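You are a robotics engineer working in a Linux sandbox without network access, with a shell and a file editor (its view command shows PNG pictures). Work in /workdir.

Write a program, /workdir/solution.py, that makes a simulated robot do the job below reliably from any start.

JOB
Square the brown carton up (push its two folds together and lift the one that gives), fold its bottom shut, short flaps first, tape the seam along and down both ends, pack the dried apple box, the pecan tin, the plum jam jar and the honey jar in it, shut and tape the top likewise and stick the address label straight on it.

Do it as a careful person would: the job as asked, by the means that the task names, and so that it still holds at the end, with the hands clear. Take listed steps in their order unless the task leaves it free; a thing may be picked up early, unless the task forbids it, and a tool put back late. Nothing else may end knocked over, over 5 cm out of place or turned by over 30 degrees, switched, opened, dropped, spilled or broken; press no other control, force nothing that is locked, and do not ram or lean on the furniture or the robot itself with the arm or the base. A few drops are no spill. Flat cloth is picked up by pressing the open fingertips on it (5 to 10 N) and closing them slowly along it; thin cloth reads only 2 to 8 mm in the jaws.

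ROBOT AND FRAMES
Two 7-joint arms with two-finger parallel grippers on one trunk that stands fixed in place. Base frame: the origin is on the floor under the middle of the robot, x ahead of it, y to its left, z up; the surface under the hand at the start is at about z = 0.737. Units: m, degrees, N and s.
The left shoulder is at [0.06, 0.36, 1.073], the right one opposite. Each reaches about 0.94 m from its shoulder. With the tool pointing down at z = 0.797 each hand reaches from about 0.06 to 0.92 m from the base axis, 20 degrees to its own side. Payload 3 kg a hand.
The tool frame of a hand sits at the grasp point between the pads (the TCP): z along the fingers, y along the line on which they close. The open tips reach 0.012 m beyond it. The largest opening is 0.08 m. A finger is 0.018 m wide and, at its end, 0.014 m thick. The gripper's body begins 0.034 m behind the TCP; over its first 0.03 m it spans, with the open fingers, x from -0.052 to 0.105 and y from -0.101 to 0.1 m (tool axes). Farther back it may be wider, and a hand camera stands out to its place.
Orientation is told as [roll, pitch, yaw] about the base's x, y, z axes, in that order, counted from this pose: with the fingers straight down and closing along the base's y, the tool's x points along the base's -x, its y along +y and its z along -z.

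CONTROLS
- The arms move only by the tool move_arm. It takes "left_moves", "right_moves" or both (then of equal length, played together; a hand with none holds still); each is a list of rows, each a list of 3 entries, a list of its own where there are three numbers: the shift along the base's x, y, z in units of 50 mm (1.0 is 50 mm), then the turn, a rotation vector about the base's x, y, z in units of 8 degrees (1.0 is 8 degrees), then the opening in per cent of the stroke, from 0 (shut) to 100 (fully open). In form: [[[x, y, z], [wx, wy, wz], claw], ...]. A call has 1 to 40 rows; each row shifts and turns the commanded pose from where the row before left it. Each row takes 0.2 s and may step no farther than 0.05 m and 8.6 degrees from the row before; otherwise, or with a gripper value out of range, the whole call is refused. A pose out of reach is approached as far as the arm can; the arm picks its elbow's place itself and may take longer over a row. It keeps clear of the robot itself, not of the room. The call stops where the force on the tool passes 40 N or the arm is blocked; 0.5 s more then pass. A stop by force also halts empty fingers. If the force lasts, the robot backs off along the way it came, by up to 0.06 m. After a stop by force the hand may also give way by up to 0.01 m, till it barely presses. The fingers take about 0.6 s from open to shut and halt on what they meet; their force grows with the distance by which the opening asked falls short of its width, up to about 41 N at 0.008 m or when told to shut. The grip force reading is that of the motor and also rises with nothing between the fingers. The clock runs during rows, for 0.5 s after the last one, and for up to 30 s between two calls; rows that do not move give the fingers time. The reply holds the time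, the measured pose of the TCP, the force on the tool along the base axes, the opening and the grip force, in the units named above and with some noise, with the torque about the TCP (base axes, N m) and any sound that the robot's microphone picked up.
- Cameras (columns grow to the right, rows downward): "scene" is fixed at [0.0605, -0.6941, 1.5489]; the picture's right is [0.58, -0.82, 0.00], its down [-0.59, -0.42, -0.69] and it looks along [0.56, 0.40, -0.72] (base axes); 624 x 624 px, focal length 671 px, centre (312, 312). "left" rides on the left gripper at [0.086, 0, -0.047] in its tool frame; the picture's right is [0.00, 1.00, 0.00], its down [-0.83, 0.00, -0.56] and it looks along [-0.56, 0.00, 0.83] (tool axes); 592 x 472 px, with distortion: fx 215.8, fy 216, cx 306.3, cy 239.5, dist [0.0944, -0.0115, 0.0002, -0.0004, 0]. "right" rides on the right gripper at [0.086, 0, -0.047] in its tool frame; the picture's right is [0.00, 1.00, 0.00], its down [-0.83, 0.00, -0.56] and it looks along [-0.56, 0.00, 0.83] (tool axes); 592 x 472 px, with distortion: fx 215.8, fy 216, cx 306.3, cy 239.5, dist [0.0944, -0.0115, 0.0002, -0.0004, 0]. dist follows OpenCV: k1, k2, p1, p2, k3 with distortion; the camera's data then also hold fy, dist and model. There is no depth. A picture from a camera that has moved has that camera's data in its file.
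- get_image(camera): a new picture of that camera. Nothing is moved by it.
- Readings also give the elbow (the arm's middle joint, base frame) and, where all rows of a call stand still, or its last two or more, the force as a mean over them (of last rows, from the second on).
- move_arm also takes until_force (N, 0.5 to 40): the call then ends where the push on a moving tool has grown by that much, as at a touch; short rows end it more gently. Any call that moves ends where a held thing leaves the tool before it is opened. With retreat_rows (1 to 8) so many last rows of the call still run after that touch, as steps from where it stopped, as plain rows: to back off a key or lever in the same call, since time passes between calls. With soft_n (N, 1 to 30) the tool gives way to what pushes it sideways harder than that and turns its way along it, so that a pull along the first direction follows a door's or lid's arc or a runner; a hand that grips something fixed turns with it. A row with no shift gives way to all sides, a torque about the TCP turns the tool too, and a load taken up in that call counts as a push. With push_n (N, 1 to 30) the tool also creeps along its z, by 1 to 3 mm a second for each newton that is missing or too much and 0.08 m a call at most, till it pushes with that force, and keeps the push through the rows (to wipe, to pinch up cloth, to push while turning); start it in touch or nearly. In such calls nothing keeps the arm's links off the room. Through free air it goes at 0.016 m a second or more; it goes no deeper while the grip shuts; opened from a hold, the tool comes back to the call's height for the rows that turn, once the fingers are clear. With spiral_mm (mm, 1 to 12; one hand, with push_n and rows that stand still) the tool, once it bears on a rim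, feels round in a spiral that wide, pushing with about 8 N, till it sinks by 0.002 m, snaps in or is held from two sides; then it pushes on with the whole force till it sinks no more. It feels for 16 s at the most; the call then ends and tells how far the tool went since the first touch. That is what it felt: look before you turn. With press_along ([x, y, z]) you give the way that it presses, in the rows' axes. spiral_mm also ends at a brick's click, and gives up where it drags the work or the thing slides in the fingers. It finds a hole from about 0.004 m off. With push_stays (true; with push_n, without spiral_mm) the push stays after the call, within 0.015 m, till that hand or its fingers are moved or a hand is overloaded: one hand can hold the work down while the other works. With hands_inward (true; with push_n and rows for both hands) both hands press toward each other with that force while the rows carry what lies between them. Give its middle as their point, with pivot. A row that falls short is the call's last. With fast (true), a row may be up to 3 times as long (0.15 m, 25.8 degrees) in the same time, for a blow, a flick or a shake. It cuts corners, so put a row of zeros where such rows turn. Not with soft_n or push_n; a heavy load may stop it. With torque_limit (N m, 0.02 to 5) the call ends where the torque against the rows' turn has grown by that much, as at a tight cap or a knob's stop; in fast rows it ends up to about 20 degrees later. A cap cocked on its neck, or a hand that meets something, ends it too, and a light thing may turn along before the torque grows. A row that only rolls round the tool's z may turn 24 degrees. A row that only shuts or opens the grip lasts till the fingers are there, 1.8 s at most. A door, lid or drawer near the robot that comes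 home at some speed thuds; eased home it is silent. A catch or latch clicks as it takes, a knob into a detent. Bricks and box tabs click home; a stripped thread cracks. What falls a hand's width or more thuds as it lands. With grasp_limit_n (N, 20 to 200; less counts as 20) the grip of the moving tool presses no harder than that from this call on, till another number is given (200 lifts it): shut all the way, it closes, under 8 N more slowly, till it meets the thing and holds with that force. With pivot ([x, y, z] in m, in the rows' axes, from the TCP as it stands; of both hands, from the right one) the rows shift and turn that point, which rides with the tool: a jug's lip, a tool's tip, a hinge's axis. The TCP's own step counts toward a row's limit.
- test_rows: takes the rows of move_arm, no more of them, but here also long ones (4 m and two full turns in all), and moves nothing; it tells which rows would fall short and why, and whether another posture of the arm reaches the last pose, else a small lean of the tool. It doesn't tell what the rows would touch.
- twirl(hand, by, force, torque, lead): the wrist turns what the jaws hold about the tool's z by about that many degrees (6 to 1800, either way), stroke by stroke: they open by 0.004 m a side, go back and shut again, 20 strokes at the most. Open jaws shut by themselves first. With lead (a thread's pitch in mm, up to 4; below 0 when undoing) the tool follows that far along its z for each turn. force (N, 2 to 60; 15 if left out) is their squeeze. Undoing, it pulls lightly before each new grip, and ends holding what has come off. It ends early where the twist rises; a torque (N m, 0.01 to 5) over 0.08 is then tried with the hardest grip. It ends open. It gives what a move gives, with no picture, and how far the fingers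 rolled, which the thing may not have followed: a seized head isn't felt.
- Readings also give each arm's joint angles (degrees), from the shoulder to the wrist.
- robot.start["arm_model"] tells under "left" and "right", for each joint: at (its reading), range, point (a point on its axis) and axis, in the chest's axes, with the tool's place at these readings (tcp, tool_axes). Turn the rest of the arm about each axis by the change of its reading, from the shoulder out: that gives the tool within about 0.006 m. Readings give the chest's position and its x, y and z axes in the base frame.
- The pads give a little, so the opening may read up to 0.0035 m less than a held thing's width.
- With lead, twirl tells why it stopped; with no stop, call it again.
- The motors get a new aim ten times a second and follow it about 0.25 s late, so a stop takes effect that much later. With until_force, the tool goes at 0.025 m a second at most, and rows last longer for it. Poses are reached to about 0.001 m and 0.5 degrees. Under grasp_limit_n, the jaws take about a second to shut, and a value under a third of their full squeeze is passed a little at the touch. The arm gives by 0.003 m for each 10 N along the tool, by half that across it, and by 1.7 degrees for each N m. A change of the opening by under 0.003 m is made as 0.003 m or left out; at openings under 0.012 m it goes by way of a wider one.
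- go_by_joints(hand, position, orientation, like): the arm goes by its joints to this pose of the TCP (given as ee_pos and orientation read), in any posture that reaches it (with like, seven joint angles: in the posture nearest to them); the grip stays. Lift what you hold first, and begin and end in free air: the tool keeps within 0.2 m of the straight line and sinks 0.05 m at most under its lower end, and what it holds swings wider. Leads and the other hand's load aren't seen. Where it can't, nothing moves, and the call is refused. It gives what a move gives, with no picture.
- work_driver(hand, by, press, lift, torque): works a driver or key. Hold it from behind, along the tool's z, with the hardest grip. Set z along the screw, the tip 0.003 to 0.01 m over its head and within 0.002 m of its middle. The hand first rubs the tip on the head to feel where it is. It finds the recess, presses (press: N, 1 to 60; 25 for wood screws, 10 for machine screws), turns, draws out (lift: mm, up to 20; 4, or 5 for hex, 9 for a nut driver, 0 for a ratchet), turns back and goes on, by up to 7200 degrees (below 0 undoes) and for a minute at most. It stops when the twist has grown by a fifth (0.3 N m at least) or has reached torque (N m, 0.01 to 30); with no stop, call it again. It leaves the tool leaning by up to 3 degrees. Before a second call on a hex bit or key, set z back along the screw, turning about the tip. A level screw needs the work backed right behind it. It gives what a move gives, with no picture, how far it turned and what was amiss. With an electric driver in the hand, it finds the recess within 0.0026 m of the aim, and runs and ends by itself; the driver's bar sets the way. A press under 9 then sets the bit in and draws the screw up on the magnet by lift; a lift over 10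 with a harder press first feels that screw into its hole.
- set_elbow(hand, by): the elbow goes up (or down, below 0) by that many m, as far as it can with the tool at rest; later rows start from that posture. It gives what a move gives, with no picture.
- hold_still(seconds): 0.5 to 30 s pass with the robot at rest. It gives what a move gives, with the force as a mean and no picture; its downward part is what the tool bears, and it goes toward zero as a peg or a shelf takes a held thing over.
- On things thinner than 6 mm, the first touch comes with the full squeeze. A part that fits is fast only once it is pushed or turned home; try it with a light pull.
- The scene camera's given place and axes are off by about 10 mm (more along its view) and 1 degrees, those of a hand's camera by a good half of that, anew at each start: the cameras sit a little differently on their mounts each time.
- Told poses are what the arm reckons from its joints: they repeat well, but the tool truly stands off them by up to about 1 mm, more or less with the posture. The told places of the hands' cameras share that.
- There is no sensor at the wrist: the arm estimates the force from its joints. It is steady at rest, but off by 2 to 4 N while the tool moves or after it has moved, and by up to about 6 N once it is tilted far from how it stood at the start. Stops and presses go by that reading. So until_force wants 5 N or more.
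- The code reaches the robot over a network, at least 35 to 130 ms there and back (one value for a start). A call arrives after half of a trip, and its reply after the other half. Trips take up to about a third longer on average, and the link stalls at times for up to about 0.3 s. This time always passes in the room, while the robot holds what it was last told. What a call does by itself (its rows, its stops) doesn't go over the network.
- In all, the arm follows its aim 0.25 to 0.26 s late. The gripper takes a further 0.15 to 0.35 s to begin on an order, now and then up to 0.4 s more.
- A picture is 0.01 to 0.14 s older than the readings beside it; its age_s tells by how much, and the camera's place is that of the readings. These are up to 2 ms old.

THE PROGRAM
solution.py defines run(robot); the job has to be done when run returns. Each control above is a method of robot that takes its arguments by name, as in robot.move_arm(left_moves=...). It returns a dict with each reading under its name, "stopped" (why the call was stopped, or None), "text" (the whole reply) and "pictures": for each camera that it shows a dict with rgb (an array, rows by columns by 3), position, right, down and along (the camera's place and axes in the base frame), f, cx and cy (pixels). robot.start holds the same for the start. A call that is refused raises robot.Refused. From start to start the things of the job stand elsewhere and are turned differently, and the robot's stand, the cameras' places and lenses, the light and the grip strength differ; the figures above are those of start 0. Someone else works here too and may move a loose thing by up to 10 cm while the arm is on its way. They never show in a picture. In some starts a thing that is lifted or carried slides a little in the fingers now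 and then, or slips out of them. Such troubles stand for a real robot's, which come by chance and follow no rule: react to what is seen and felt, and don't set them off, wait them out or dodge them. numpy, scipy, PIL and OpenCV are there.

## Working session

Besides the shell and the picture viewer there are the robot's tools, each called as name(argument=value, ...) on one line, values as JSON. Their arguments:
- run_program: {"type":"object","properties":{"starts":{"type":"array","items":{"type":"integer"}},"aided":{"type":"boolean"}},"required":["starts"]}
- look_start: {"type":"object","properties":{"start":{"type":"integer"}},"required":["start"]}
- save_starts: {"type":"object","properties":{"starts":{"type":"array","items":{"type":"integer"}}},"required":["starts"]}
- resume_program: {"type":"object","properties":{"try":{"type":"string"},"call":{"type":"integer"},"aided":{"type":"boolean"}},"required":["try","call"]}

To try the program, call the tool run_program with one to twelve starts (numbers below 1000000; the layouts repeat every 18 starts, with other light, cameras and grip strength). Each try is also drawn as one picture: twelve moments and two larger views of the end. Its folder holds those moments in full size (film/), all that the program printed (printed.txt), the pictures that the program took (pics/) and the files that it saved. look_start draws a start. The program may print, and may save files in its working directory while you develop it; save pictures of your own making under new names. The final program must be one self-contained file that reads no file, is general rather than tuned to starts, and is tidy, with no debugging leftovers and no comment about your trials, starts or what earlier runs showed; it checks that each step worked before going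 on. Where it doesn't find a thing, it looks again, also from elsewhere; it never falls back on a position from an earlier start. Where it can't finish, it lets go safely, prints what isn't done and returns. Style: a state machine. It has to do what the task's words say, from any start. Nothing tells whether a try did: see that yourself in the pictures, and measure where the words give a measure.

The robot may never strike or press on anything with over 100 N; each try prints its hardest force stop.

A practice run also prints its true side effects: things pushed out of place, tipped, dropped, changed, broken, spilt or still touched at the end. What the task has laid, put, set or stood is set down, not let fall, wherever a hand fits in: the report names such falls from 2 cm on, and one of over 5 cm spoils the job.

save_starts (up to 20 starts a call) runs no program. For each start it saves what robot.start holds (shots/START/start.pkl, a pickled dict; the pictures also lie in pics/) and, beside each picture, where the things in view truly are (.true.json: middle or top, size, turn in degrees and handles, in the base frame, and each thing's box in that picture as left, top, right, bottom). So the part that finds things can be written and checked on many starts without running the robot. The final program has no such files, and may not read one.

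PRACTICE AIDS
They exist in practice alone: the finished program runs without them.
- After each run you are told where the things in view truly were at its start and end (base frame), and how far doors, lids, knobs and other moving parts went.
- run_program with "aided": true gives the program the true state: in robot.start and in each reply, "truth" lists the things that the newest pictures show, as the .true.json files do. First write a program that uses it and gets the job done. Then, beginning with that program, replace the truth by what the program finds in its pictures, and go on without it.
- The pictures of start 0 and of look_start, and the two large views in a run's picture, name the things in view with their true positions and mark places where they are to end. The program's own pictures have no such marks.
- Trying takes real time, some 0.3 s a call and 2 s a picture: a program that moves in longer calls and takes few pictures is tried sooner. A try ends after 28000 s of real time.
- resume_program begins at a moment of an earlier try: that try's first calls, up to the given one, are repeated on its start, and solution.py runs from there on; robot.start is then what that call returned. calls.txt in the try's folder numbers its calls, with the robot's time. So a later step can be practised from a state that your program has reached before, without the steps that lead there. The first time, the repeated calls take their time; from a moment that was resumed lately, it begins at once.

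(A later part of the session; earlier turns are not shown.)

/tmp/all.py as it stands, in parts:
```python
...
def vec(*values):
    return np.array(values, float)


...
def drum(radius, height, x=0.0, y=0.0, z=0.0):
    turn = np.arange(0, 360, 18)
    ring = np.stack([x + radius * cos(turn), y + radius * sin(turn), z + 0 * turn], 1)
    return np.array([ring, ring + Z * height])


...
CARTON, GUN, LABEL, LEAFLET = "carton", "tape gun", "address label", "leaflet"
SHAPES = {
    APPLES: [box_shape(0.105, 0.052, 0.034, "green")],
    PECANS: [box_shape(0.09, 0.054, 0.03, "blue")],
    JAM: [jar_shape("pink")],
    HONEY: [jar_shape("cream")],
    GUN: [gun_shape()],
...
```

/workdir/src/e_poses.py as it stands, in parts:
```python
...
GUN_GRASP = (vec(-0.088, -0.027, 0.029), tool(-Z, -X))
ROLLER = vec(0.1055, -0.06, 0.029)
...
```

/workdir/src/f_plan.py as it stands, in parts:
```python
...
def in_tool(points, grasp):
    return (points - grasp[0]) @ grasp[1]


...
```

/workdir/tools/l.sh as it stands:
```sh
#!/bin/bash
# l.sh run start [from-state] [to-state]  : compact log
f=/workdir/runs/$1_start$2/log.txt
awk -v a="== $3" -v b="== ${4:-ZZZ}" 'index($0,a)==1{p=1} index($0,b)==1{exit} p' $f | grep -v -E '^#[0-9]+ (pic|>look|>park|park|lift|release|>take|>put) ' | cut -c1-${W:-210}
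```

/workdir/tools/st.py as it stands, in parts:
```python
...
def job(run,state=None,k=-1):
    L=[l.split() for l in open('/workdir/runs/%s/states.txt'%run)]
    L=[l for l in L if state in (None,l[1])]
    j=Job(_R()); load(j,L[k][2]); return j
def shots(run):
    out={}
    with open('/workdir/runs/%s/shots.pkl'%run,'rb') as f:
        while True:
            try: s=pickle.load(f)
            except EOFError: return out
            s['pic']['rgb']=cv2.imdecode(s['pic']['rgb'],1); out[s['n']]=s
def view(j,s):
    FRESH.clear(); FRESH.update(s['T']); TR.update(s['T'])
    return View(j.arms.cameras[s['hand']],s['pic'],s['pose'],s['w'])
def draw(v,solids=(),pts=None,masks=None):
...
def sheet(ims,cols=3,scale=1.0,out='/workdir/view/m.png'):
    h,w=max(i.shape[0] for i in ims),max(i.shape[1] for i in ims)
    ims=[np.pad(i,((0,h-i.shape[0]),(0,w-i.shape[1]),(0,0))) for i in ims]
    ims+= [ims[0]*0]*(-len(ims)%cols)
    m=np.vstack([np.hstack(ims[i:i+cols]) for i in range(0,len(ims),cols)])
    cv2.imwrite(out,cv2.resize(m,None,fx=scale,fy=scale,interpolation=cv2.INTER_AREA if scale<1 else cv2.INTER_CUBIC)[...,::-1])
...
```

```bash
cd /workdir && tools/l.sh 051 3 tape_bottom | sed -n '8,200p' | sed -e 's/ftf2 lw87//; s/ c610,-26[68],883 y-6 t90//; s/lw8[78]//'; cat > /tmp/t.py <<'E'
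exec(open('/workdir/tools/st.py').read())
r='051_start3'; j=job(r); S=shots(r); print([(n,s['hand'][0],s['tag']) for n,s in S.items()])
s=S[149]; t=s['T']['red tape gun']; p,R=s['pose']; print((vec(*t['centre'])-p)@R*1000)
sol=[in_tool(x,GUN_GRASP)@R.T+p for x in SHAPES[GUN][0].solid+[drum(.012,.05,*ROLLER[:2],.004)]]
ns=[n for n,s in S.items() if n>156][:2]
sheet([draw(view(j,S[n]),[sol]) for n in (151,153,155)]+[draw(view(j,S[n])) for n in ns+[max(S)]],3,1)
E
cd /tmp && python3 /tmp/t.py
```

```text
#148 >approach R 847,-203,1221 F-1,-3,-7 w22 M0.4,-0.2,0.6 bbf53 fbf53  
    joints 26,46,28,32,-21,83,2
    joints 28,48,27,27,-20,85,2
#156 >approach L 570,-174,1021 F0,-1,-1 w80 bbf53 fbf53  
#157 hold L 572,-174,957 F1,-2,7 w79 e5 bbf82 fbf83  
#158 hold L 572,-176,950 F-1,0,24 w79 e7  
#159 lay_tape R 856,-204,1065 F-0,-2,-8 w22 M0.4,-0.3,0.5  
#160 lay_tape R 848,-203,1065 F2,-3,-8 w22 M0.5,-0.1,0.6  
#161 lay_tape R 836,-202,1066 F5,-6,-8 w22 M0.4,-0.7,0.7  !! heard: rip
#162 lay_tape R 834,-202,1066 F5,-4,-8 w22 M0.3,-1.1,0.5  
#163 lay_tape R 833,-202,1115 F5,-3,-7 w22 M0.3,-1.1,0.3  !! heard: rip
#164 lay_tape R 725,-190,1145 F-0,-3,-8 w22 M0.5,-0.1,0.5  !! heard: rip
#165 lay_tape R 725,-191,1143 F2,-5,-4 w22 M0.1,-0.3,0.5 e12  !! stopped in row 6 (right hand): the force on the tool changed by as much as was asked; the commanded pose now lies on th
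   shift 4.0 higher -0.4
#166 lay_tape R 708,-188,1133 F1,-4,2 w22 M0.3,0.3,0.5 e4  !! heard: rip, rip
#167 lay_tape L 570,-172,969 F-0,-1,-2 w80 e17  c610,-267,883 y-6 t90 
#168 lay_tape L 586,-25,1006 F-0,-2,-3 w80  c610,-267,883 y-6 t90 
#169 >approach L 628,-109,1020 F0,-2,-3 w80  c610,-267,883 y-6 t90 
#170 hold L 627,-110,950 F0,-1,0 w80  c610,-267,883 y-6 t90 
#171 hold L 628,-110,950 F0,-1,19 w80  c610,-267,883 y-6 t90 
#172 lay_tape R 372,-153,1068 F1,-3,-1 w22 M0.4,-1.3,0.3  c610,-267,883 y-6 t90 !! heard: rip, rip, rip
#173 lay_tape R 340,-150,1050 F-4,-2,-7 w22 M0.5,0.7,0.4  c610,-267,883 y-6 t90 !! heard: rip
#174 lay_tape R 340,-150,1011 F-2,-1,-7 w22 M0.4,0.5,0.5  c610,-267,883 y-6 t90 
#175 lay_tape R 367,-153,1036 F-4,-3,-8 w22 M0.6,0.5,0.6  c610,-267,883 y-6 t90 
#176 lay_tape R 381,-154,1046 F-4,-2,-8 w22 M0.5,0.5,0.3  c610,-267,883 y-6 t90 !! heard: snap
#177 lay_tape R 344,-151,1166 F1,-4,-7 w22 M0.5,0.1,0.7  c610,-267,883 y-6 t90 
#181 put R 635,-550,778 F-1,-2,-1 w22  c610,-267,883 y-6 t90 
#183 put R 633,-549,845 F-0,-1,-1 w48  c610,-267,883 y-6 t90 
   see carton 0.620,-0.181,-5.814 [90.4 84.1] trust 0.74 err -2,0 yaw 0.2 | 
== flip @187 t416 real401
   see dried apple box 0.529,0.322,48.195 trust 0.84 shape0 err -2,-1 -0.8
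   see pecan tin 0.737,0.362,153.822 trust 0.87 shape0 err -0,1 -0.2
   see plum jam jar 0.626,0.270,-0.294 trust 0.91 shape0 err -2,-0 0.0
   see honey jar 0.519,0.159,-0.147 trust 1.00 shape0 err -2,-0 0.0
   see carton 0.620,-0.181,-5.840 [] trust 0.71 err -2,0 yaw 0.2 | 
#193 >approach L 634,-42,914 F-1,-2,-3 w48 | R 606,-317,914 F-1,-4,-3 w48 M0.4,-0.2,0.2  c610,-267,883 y-6 t90 
#194 turn_in_clamp L 632,-68,854 F-0,-1,-2 w48 | R 608,-294,854 F1,-2,-2 w48 M0.3,-0.2,0.5  c610,-267,883 y-6 t90 
#195 turn_in_clamp L 630,-78,854 F1,0,-4 w48 | R 610,-283,854 F-1,-3,-4 w48 M0.6,-0.2,0.2  c610,-267,883 y-6 t90 
#196 turn_in_clamp L 632,-79,855 F0,8,-3 w48 | R 610,-282,855 F1,-11,-2 w48 M0.5,-0.2,0.4  
#197 turn_in_clamp L 632,-79,840 F-0,8,-2 w48 | R 610,-282,840 F-0,-10,-3 w48 M0.4,-0.2,0.5  c613,-267,805 y174 t90 
#198 turn_in_clamp L 632,-79,833 F0,8,-1 w48 | R 610,-282,834 F-2,-12,-1 w48 M0.3,-0.3,0.5  c613,-267,799 y174 t90 
#199 turn_in_clamp L 630,-64,833 F-0,-2,-2 w48 e6 | R 607,-297,833 F-0,-3,-1 w48 M0.2,-0.1,0.4 e5  c612,-267,799 y174 t90 
#200 turn_in_clamp L 634,-39,902 F-0,-3,-3 w48 | R 606,-322,902 F1,-1,-3 w48 M0.4,-0.2,0.5  c612,-267,799 y174 t90 
== splay @200 t443 real438
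   see carton 0.620,-0.182,-5.627 [1.5 1.5 1.5 0.6] trust 0.73 err 3,-1 yaw 0.4 | 
#204 >approach L 628,-96,972 F-0,-2,-2 w32  c612,-267,799 y174 t90 
#205 splay L 629,-95,922 F0,-0,-1 w32  c612,-267,799 y174 t90 
#206 splay L 629,-94,924 F0,0,-2 w3  c613,-267,799 y174 t90 
#207 splay L 632,-77,920 F0,-1,-2 w3 btf-5  c614,-274,825 y175 t99 
#208 >approach R 615,-245,982 F0,0,1 w80 btf-4  c613,-273,827 y175 t99 
#209 splay R 614,-246,947 F0,-1,1 w80 e40 btf-8  c614,-270,815 y175 t95 !! stopped in row 4 (right hand): the force on the tool passed its limit at 40 N (the readings are from after the stop); the commanded
TROUBLE splay stopped in row 4 (right hand): the force on the tool passed its limit at 40 N (the readings are from after the stop); the commanded pose is now the measured one
END splay t461 real463
[(138, 'l', 'look'), (139, 'r', 'look'), (141, 'r', 'look'), (143, 'r', 'confirm'), (149, 'r', 'tape'), (151, 'l', 'look'), (153, 'l', 'look'), (155, 'l', 'look'), (186, 'l', 'look'), (187, 'r', 'look'), (189, 'l', 'look'), (191, 'l', 'look'), (192, 'r', 'look'), (202, 'l', 'look'), (203, 'r', 'look')]
[-53.9  18.    1.1]
```

View /workdir/view/m.png

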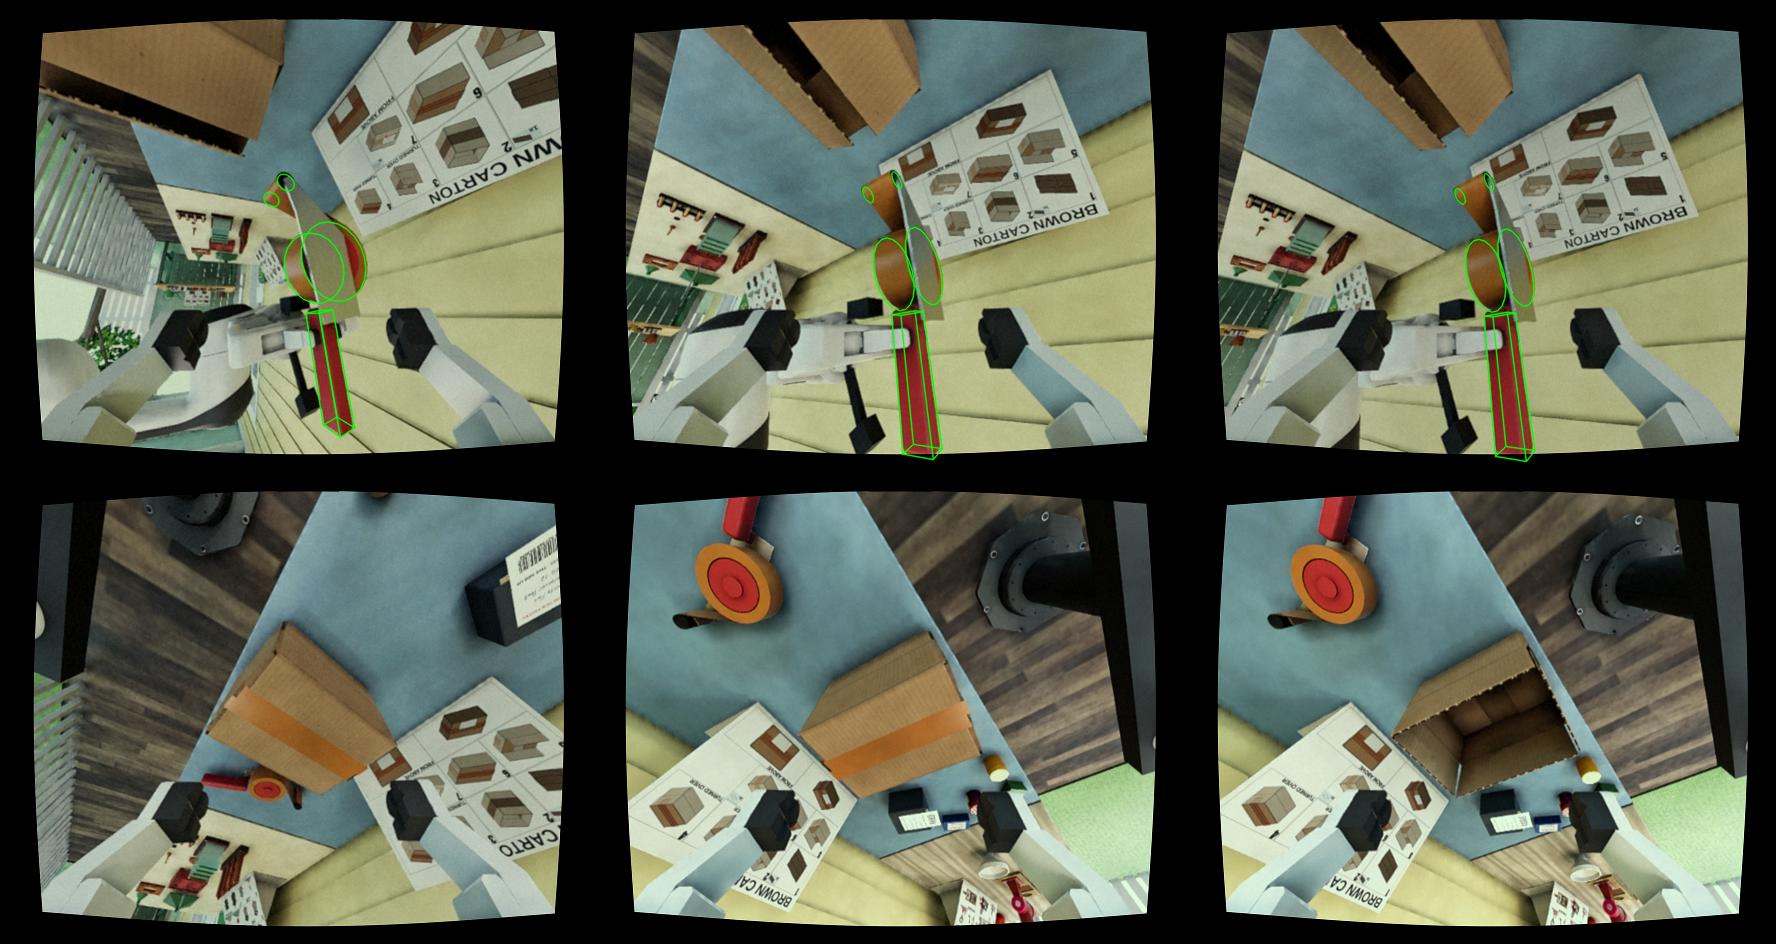

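```bash
cd /workdir && wc -l src/*.py && cat src/a_base.py src/b_shapes.py src/e_poses.py
```

```text
   83 src/a_base.py
   59 src/b_shapes.py
  266 src/c_vision.py
  133 src/d_things.py
  161 src/e_poses.py
  184 src/f_plan.py
  101 src/g_arms.py
  286 src/h_worker.py
  542 src/i_job.py
  103 src/z_dev.py
 1918 total
"""Erect, pack, tape and label a brown carton with two arms.

The job is a state machine (class Job). Things are found with the two hand cameras
by fitting simple solid models to their outlines; the cameras' mounts are first
calibrated on the flat carton. Units: metres, degrees, newtons.
"""
import itertools

import cv2
import numpy as np
from scipy.optimize import least_squares
from scipy.spatial.transform import Rotation

# --------------------------------------------------------------------------- geometry

X, Y, Z = np.eye(3)
DOWN = np.diag([-1.0, 1.0, -1.0])
HANDS = ("left", "right")
SIDE = {"left": 1, "right": -1}


def vec(*values):
    return np.array(values, float)


def unit(v):
    return np.asarray(v, float) / np.linalg.norm(v)


def norm(v):
    return float(np.linalg.norm(v))


def cos(degrees):
    return np.cos(np.radians(degrees))


def sin(degrees):
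    return np.sin(np.radians(degrees))


def heading(yaw):
    return vec(cos(yaw), sin(yaw), 0)


def bearing(v):
    return float(np.degrees(np.arctan2(v[1], v[0])))


def wrap(degrees, period=360):
    return (degrees + period / 2) % period - period / 2


def rot(axis, degrees):
    x, y, z = unit(axis)
    k = np.array([[0, -z, y], [z, 0, -x], [-y, x, 0]])
    return np.eye(3) + sin(degrees) * k + (1 - cos(degrees)) * k @ k


def rotvec(matrix):
    return Rotation.from_matrix(matrix).as_rotvec(degrees=True)


def matrix(rotation_vector):
    return cv2.Rodrigues(np.radians(rotation_vector))[0]


def tool(z, x):
    """Tool axes with the fingers along z and the camera's side as near x as it can be."""
    z = unit(z)
    x = unit(x - z * (z @ x))
    return np.array([x, np.cross(z, x), z]).T


def leaning(toward, degrees):
    """The direction that leans from straight down toward a level direction."""
    return toward * sin(degrees) - Z * cos(degrees)


class Trouble(Exception):
    """A step could not be done."""


# --------------------------------------------------------------------------- solid models
# A solid is a list of convex parts, each an array of two rings of corners.

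LENGTH, WIDTH, BOARD, FLAP = 0.24, 0.17, 0.004, 0.0865
LONG_WALL, SHORT_WALL = 0.101, 0.093
LONG_SLOT, SHORT_SLOT = 0.001, 0.004


def slab(corner, a, b, c):
    ring = np.array([corner, corner + a, corner + a + b, corner + b])
    return np.array([ring, ring + c])


def block(length, width, height, x=0.0, y=0.0, z=0.0):
    return slab(vec(x - length / 2, y - width / 2, z), X * length, Y * width, Z * height)


def drum(radius, height, x=0.0, y=0.0, z=0.0):
    turn = np.arange(0, 360, 18)
    ring = np.stack([x + radius * cos(turn), y + radius * sin(turn), z + 0 * turn], 1)
    return np.array([ring, ring + Z * height])


def resting(solid, axes=np.eye(3)):
    """The solid turned by axes and shifted so that it rests on z = 0."""
    solid = [part @ axes.T for part in solid]
    lowest = min(part[..., 2].min() for part in solid)
    return [part - Z * lowest for part in solid]


def placed(solid, pose, height):
    """The solid at pose = (x, y, yaw) on a level at that height."""
    axes = rot(Z, pose[2])
    return [part @ axes.T + vec(pose[0], pose[1], height) for part in solid]


def carton(shear=90, lower=(0, 0, 0, 0), upper=(0, 0, 0, 0)):
    """The carton with its seam along x. Flap angles go right, far, left, near; 90 is shut."""
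    long_side, short_side = X * LENGTH, heading(shear) * WIDTH
    corner = -(long_side + short_side) / 2
    solid = []
    for i, side in enumerate((long_side, short_side, -long_side, -short_side)):
        height, slot = (SHORT_WALL, SHORT_SLOT) if i % 2 else (LONG_WALL, LONG_SLOT)
        along = unit(side)
        out = vec(along[1], -along[0], 0)
        solid.append(slab(corner - Z * height / 2, side, Z * height, out * BOARD))
        for end, angle in ((-Z, lower[i]), (Z, upper[i])):
            face = out * cos(angle) + end * sin(angle)
            hinge = corner + along * slot + end * height / 2 + (out - face) * BOARD / 2
            reach = (end * cos(angle) - out * sin(angle)) * FLAP
            solid.append(slab(hinge, side - 2 * slot * along, reach, face * BOARD))
        corner = corner + side
    return solid


def lying_carton(shear):
    return resting(carton(shear), rot(X, 90))



# --------------------------------------------------------------------------- tool poses
# A pose is (place, axes). These are given in the carton's frame: the origin is on the
# table under its middle and x runs along its seam (to the right while it lies, else ahead).

TIP, HALF_FINGER, FINGER_OUT = 0.012, 0.009, 0.047
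HALF_LENGTH, HALF_WIDTH = LENGTH / 2 + BOARD, WIDTH / 2 + BOARD
TUBE = 0.271
BOTTOM_HINGE, TOP_HINGE = 0.187, 0.103
STOP_AT, SQUARE_SHIFT = -0.212, 0.08
SQUARED_AT = STOP_AT + SQUARE_SHIFT + LENGTH / 2
GUN_GRASP = (vec(-0.088, -0.027, 0.029), tool(-Z, -X))
ROLLER = vec(0.1055, -0.06, 0.029)


def raised(pose, height):
    return pose[0] + Z * height, pose[1]


def backed(pose, way):
    return pose[0] - pose[1][:, 2] * way, pose[1]


def by_tips(point, axes):
    return point - axes[:, 2] * TIP, axes


def fold_stop(lean, shift, shear=0, rise=0.0):
    """The left fingers as a stop at the fold that stays on the table, or some way up the wall that rises from it."""
    axes = tool(leaning(X, lean), -X)
    point = vec(STOP_AT + shift, 0, 0.002 + 0.016 * sin(lean))
    if rise:
        point = vec(STOP_AT + shift, 0, BOARD) + rot(Y, -shear) @ vec(rise, 0, BOARD)
    return by_tips(point + axes[:, 0] * HALF_FINGER, axes)


def fold_lift(shear, squeeze, lean, shift=0.0):
    """The right fingers against the fold that rises."""
    axes = tool(leaning(X, lean), X)
    fold = vec(STOP_AT + LENGTH + shift, 0, BOARD) + (WIDTH - squeeze) * vec(cos(shear), 0, sin(shear))
    proud = BOARD * max(sin(shear - lean), sin(lean))
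    return fold + axes @ vec(HALF_FINGER + proud, 0, -0.003), axes


def clamp(hand, point, camera, half):
    """The pads against a wall from the side, pointing a little down where both can still touch."""
    inward, lean = -SIDE[hand] * Y, -12 * camera[2]
    axes = tool(inward * cos(lean) + camera * sin(lean), camera)
    return by_tips(point - inward * (half + HALF_FINGER * abs(sin(lean))), axes)


def stand_clamp(hand, turned, lift=0.0, gap=0.0):
    """The lying tube held by its short walls and turned until its near end is up."""
    spin = rot(Y, turned)
    middle = Z * (TUBE / 2 * sin(turned) + HALF_WIDTH * cos(turned) + lift)
    pose = clamp(hand, middle + spin @ vec(-0.01, 0, 0.058), spin @ -X, HALF_LENGTH + gap)
    return Frame((0, 0, 90), 0)(pose)[0]


def flip_clamp(hand, turned, lift=0.0, gap=0.0):
    """The carton held by its long walls and turned end over end."""
    spin = rot(Y, turned)
    middle = Z * (HALF_LENGTH * sin(turned) + 0.094 * abs(cos(turned)) + lift)
    return clamp(hand, middle + spin @ (Z * 0.011), spin @ -Z, HALF_WIDTH + gap)


def short_pair(hand, angle, radius):
    """The inner finger of an open hand on a short flap of the bottom."""
    out = -SIDE[hand] * X
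    axes = tool(leaning(-out, 5), -Y)
    point = out * (0.122 - radius * sin(angle) + 0.007 * np.clip(3 * cos(angle), -1, 1))
    point = point + vec(0, 0.026, BOTTOM_HINGE - 0.002 + radius * cos(angle))
    return by_tips(point + axes[:, 1] * np.sign(axes[:, 1] @ out) * FINGER_OUT, axes)


def flap_pinch(side, hinge, camera):
    return vec(0, side * 0.087, hinge + 0.074), tool(-Z, camera)


def long_push(hand, hinge, angle, radius, lean=55):
    """The fingertips on the outside of the long flap on the hand's own side."""
    out = SIDE[hand] * Y
    axes, face = tool(leaning(-out, lean), Z), out * cos(angle) + Z * sin(angle)
    point = out * (0.087 - radius * sin(angle)) + Z * (hinge + radius * cos(angle))
    return by_tips(point + face * (BOARD / 2 + HALF_FINGER * abs(face @ axes[:, 0])), axes)


def flap_brace(angle, rise=0.0):
    """The left hand round the top's left flap, which is bent out by that angle."""
    bend = rot(X, -angle)
    return vec(0, 0.087, TOP_HINGE) + bend @ Z * (0.073 + rise), bend @ tool(leaning(X, 10), -X)


def splay_push(angle, radius, lean=5):
    """The right fingertips on the inside of the top's right flap."""
    axes, face = tool(leaning(Y, lean), -Y), Y * cos(angle) - Z * sin(angle)
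    point = vec(0, radius * sin(angle) - WIDTH / 2, LONG_WALL + radius * cos(angle))
    return by_tips(point + face * HALF_FINGER * abs(face @ axes[:, 0]), axes)


def short_push(end, angle, radius, lean=0):
    """The right fingers on a short flap of the top: first as a ramp on its edge, then with their tips."""
    axes, face = tool(leaning(end * X, lean), -X), end * X * cos(angle) + Z * sin(angle)
    point = vec(end * (0.12 - radius * sin(angle)), -0.026, 0.095 + radius * cos(angle)) + face * BOARD
    out = -end * axes[:, 0]
    if angle <= lean:
        return point + out * HALF_FINGER, axes
    return point + out * 0.008 * np.clip(3 * (face @ out), -1, 1) - axes[:, 2] * 0.011, axes


def short_hold(gap):
    """One right finger on the tip of each short flap."""
    return by_tips(vec(0, -0.025, TOP_HINGE - BOARD + gap), tool(-Z, -Y))


def seam_hold(top, gap):
    """One left finger on each long flap."""
    return vec(-0.05, 0, top + 0.016 + gap), rot(Z, -35) @ tool(leaning(X, 15), -X)


def edge_hold(top, gap):
    """The left fingers on the top, over its left wall."""
    return vec(0, 0.07, top + 0.014 + gap), tool(leaning(-Y, 55), Z)


def gun_pose(x, z, slope, grasp=GUN_GRASP):
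    """The right hand with the roller over the seam at (x, z) and the handle rising at that slope."""
    ahead = vec(cos(slope), 0, -sin(slope))
    gun = np.array([ahead, np.cross(-Y, ahead), -Y]).T
    return vec(x, 0, z) + gun @ (grasp[0] - ROLLER), gun @ grasp[1]


def rolling(x, z, facing, slope, grasp=GUN_GRASP):
    """The roller on the point (x, z) of a face, aimed deep enough to press it with about 7 N."""
    lever = 0.196 * sin(facing + slope - 170)
    off = 0.012 - max(0.003, 0.002 + 0.208 * lever ** 2)
    return gun_pose(x + off * cos(facing), z + off * sin(facing), slope, grasp)


def box_grasp(height, turn, lean=0, offset=0.006):
    camera = heading(turn)
    return Z * height - camera * offset, tool(leaning(-camera, lean), camera)


def box_slot(end, along, height, lean=0):
    """The right hand across the open carton, with its camera to the left."""
    return vec(end * along, -0.027, height), rot(Y, lean) @ tool(-Z, Y)


def jar_slot(side, lean, height):
    return vec(0, side * (0.028 + 0.0008 * lean), height), tool(leaning(side * Y, lean), -side * Y)


def label_pinch(along, height, camera):
    """In the label's frame: the fingers over and under its free end."""
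    return vec(along - 0.054, 0, FEEDER_HEIGHT + height), tool(leaning(X, 57), camera)


def label_lay(along, height, lean, camera):
    return vec(along, 0.043, TOP_HINGE + BOARD / 2 + height), tool(leaning(X, lean), camera)
```

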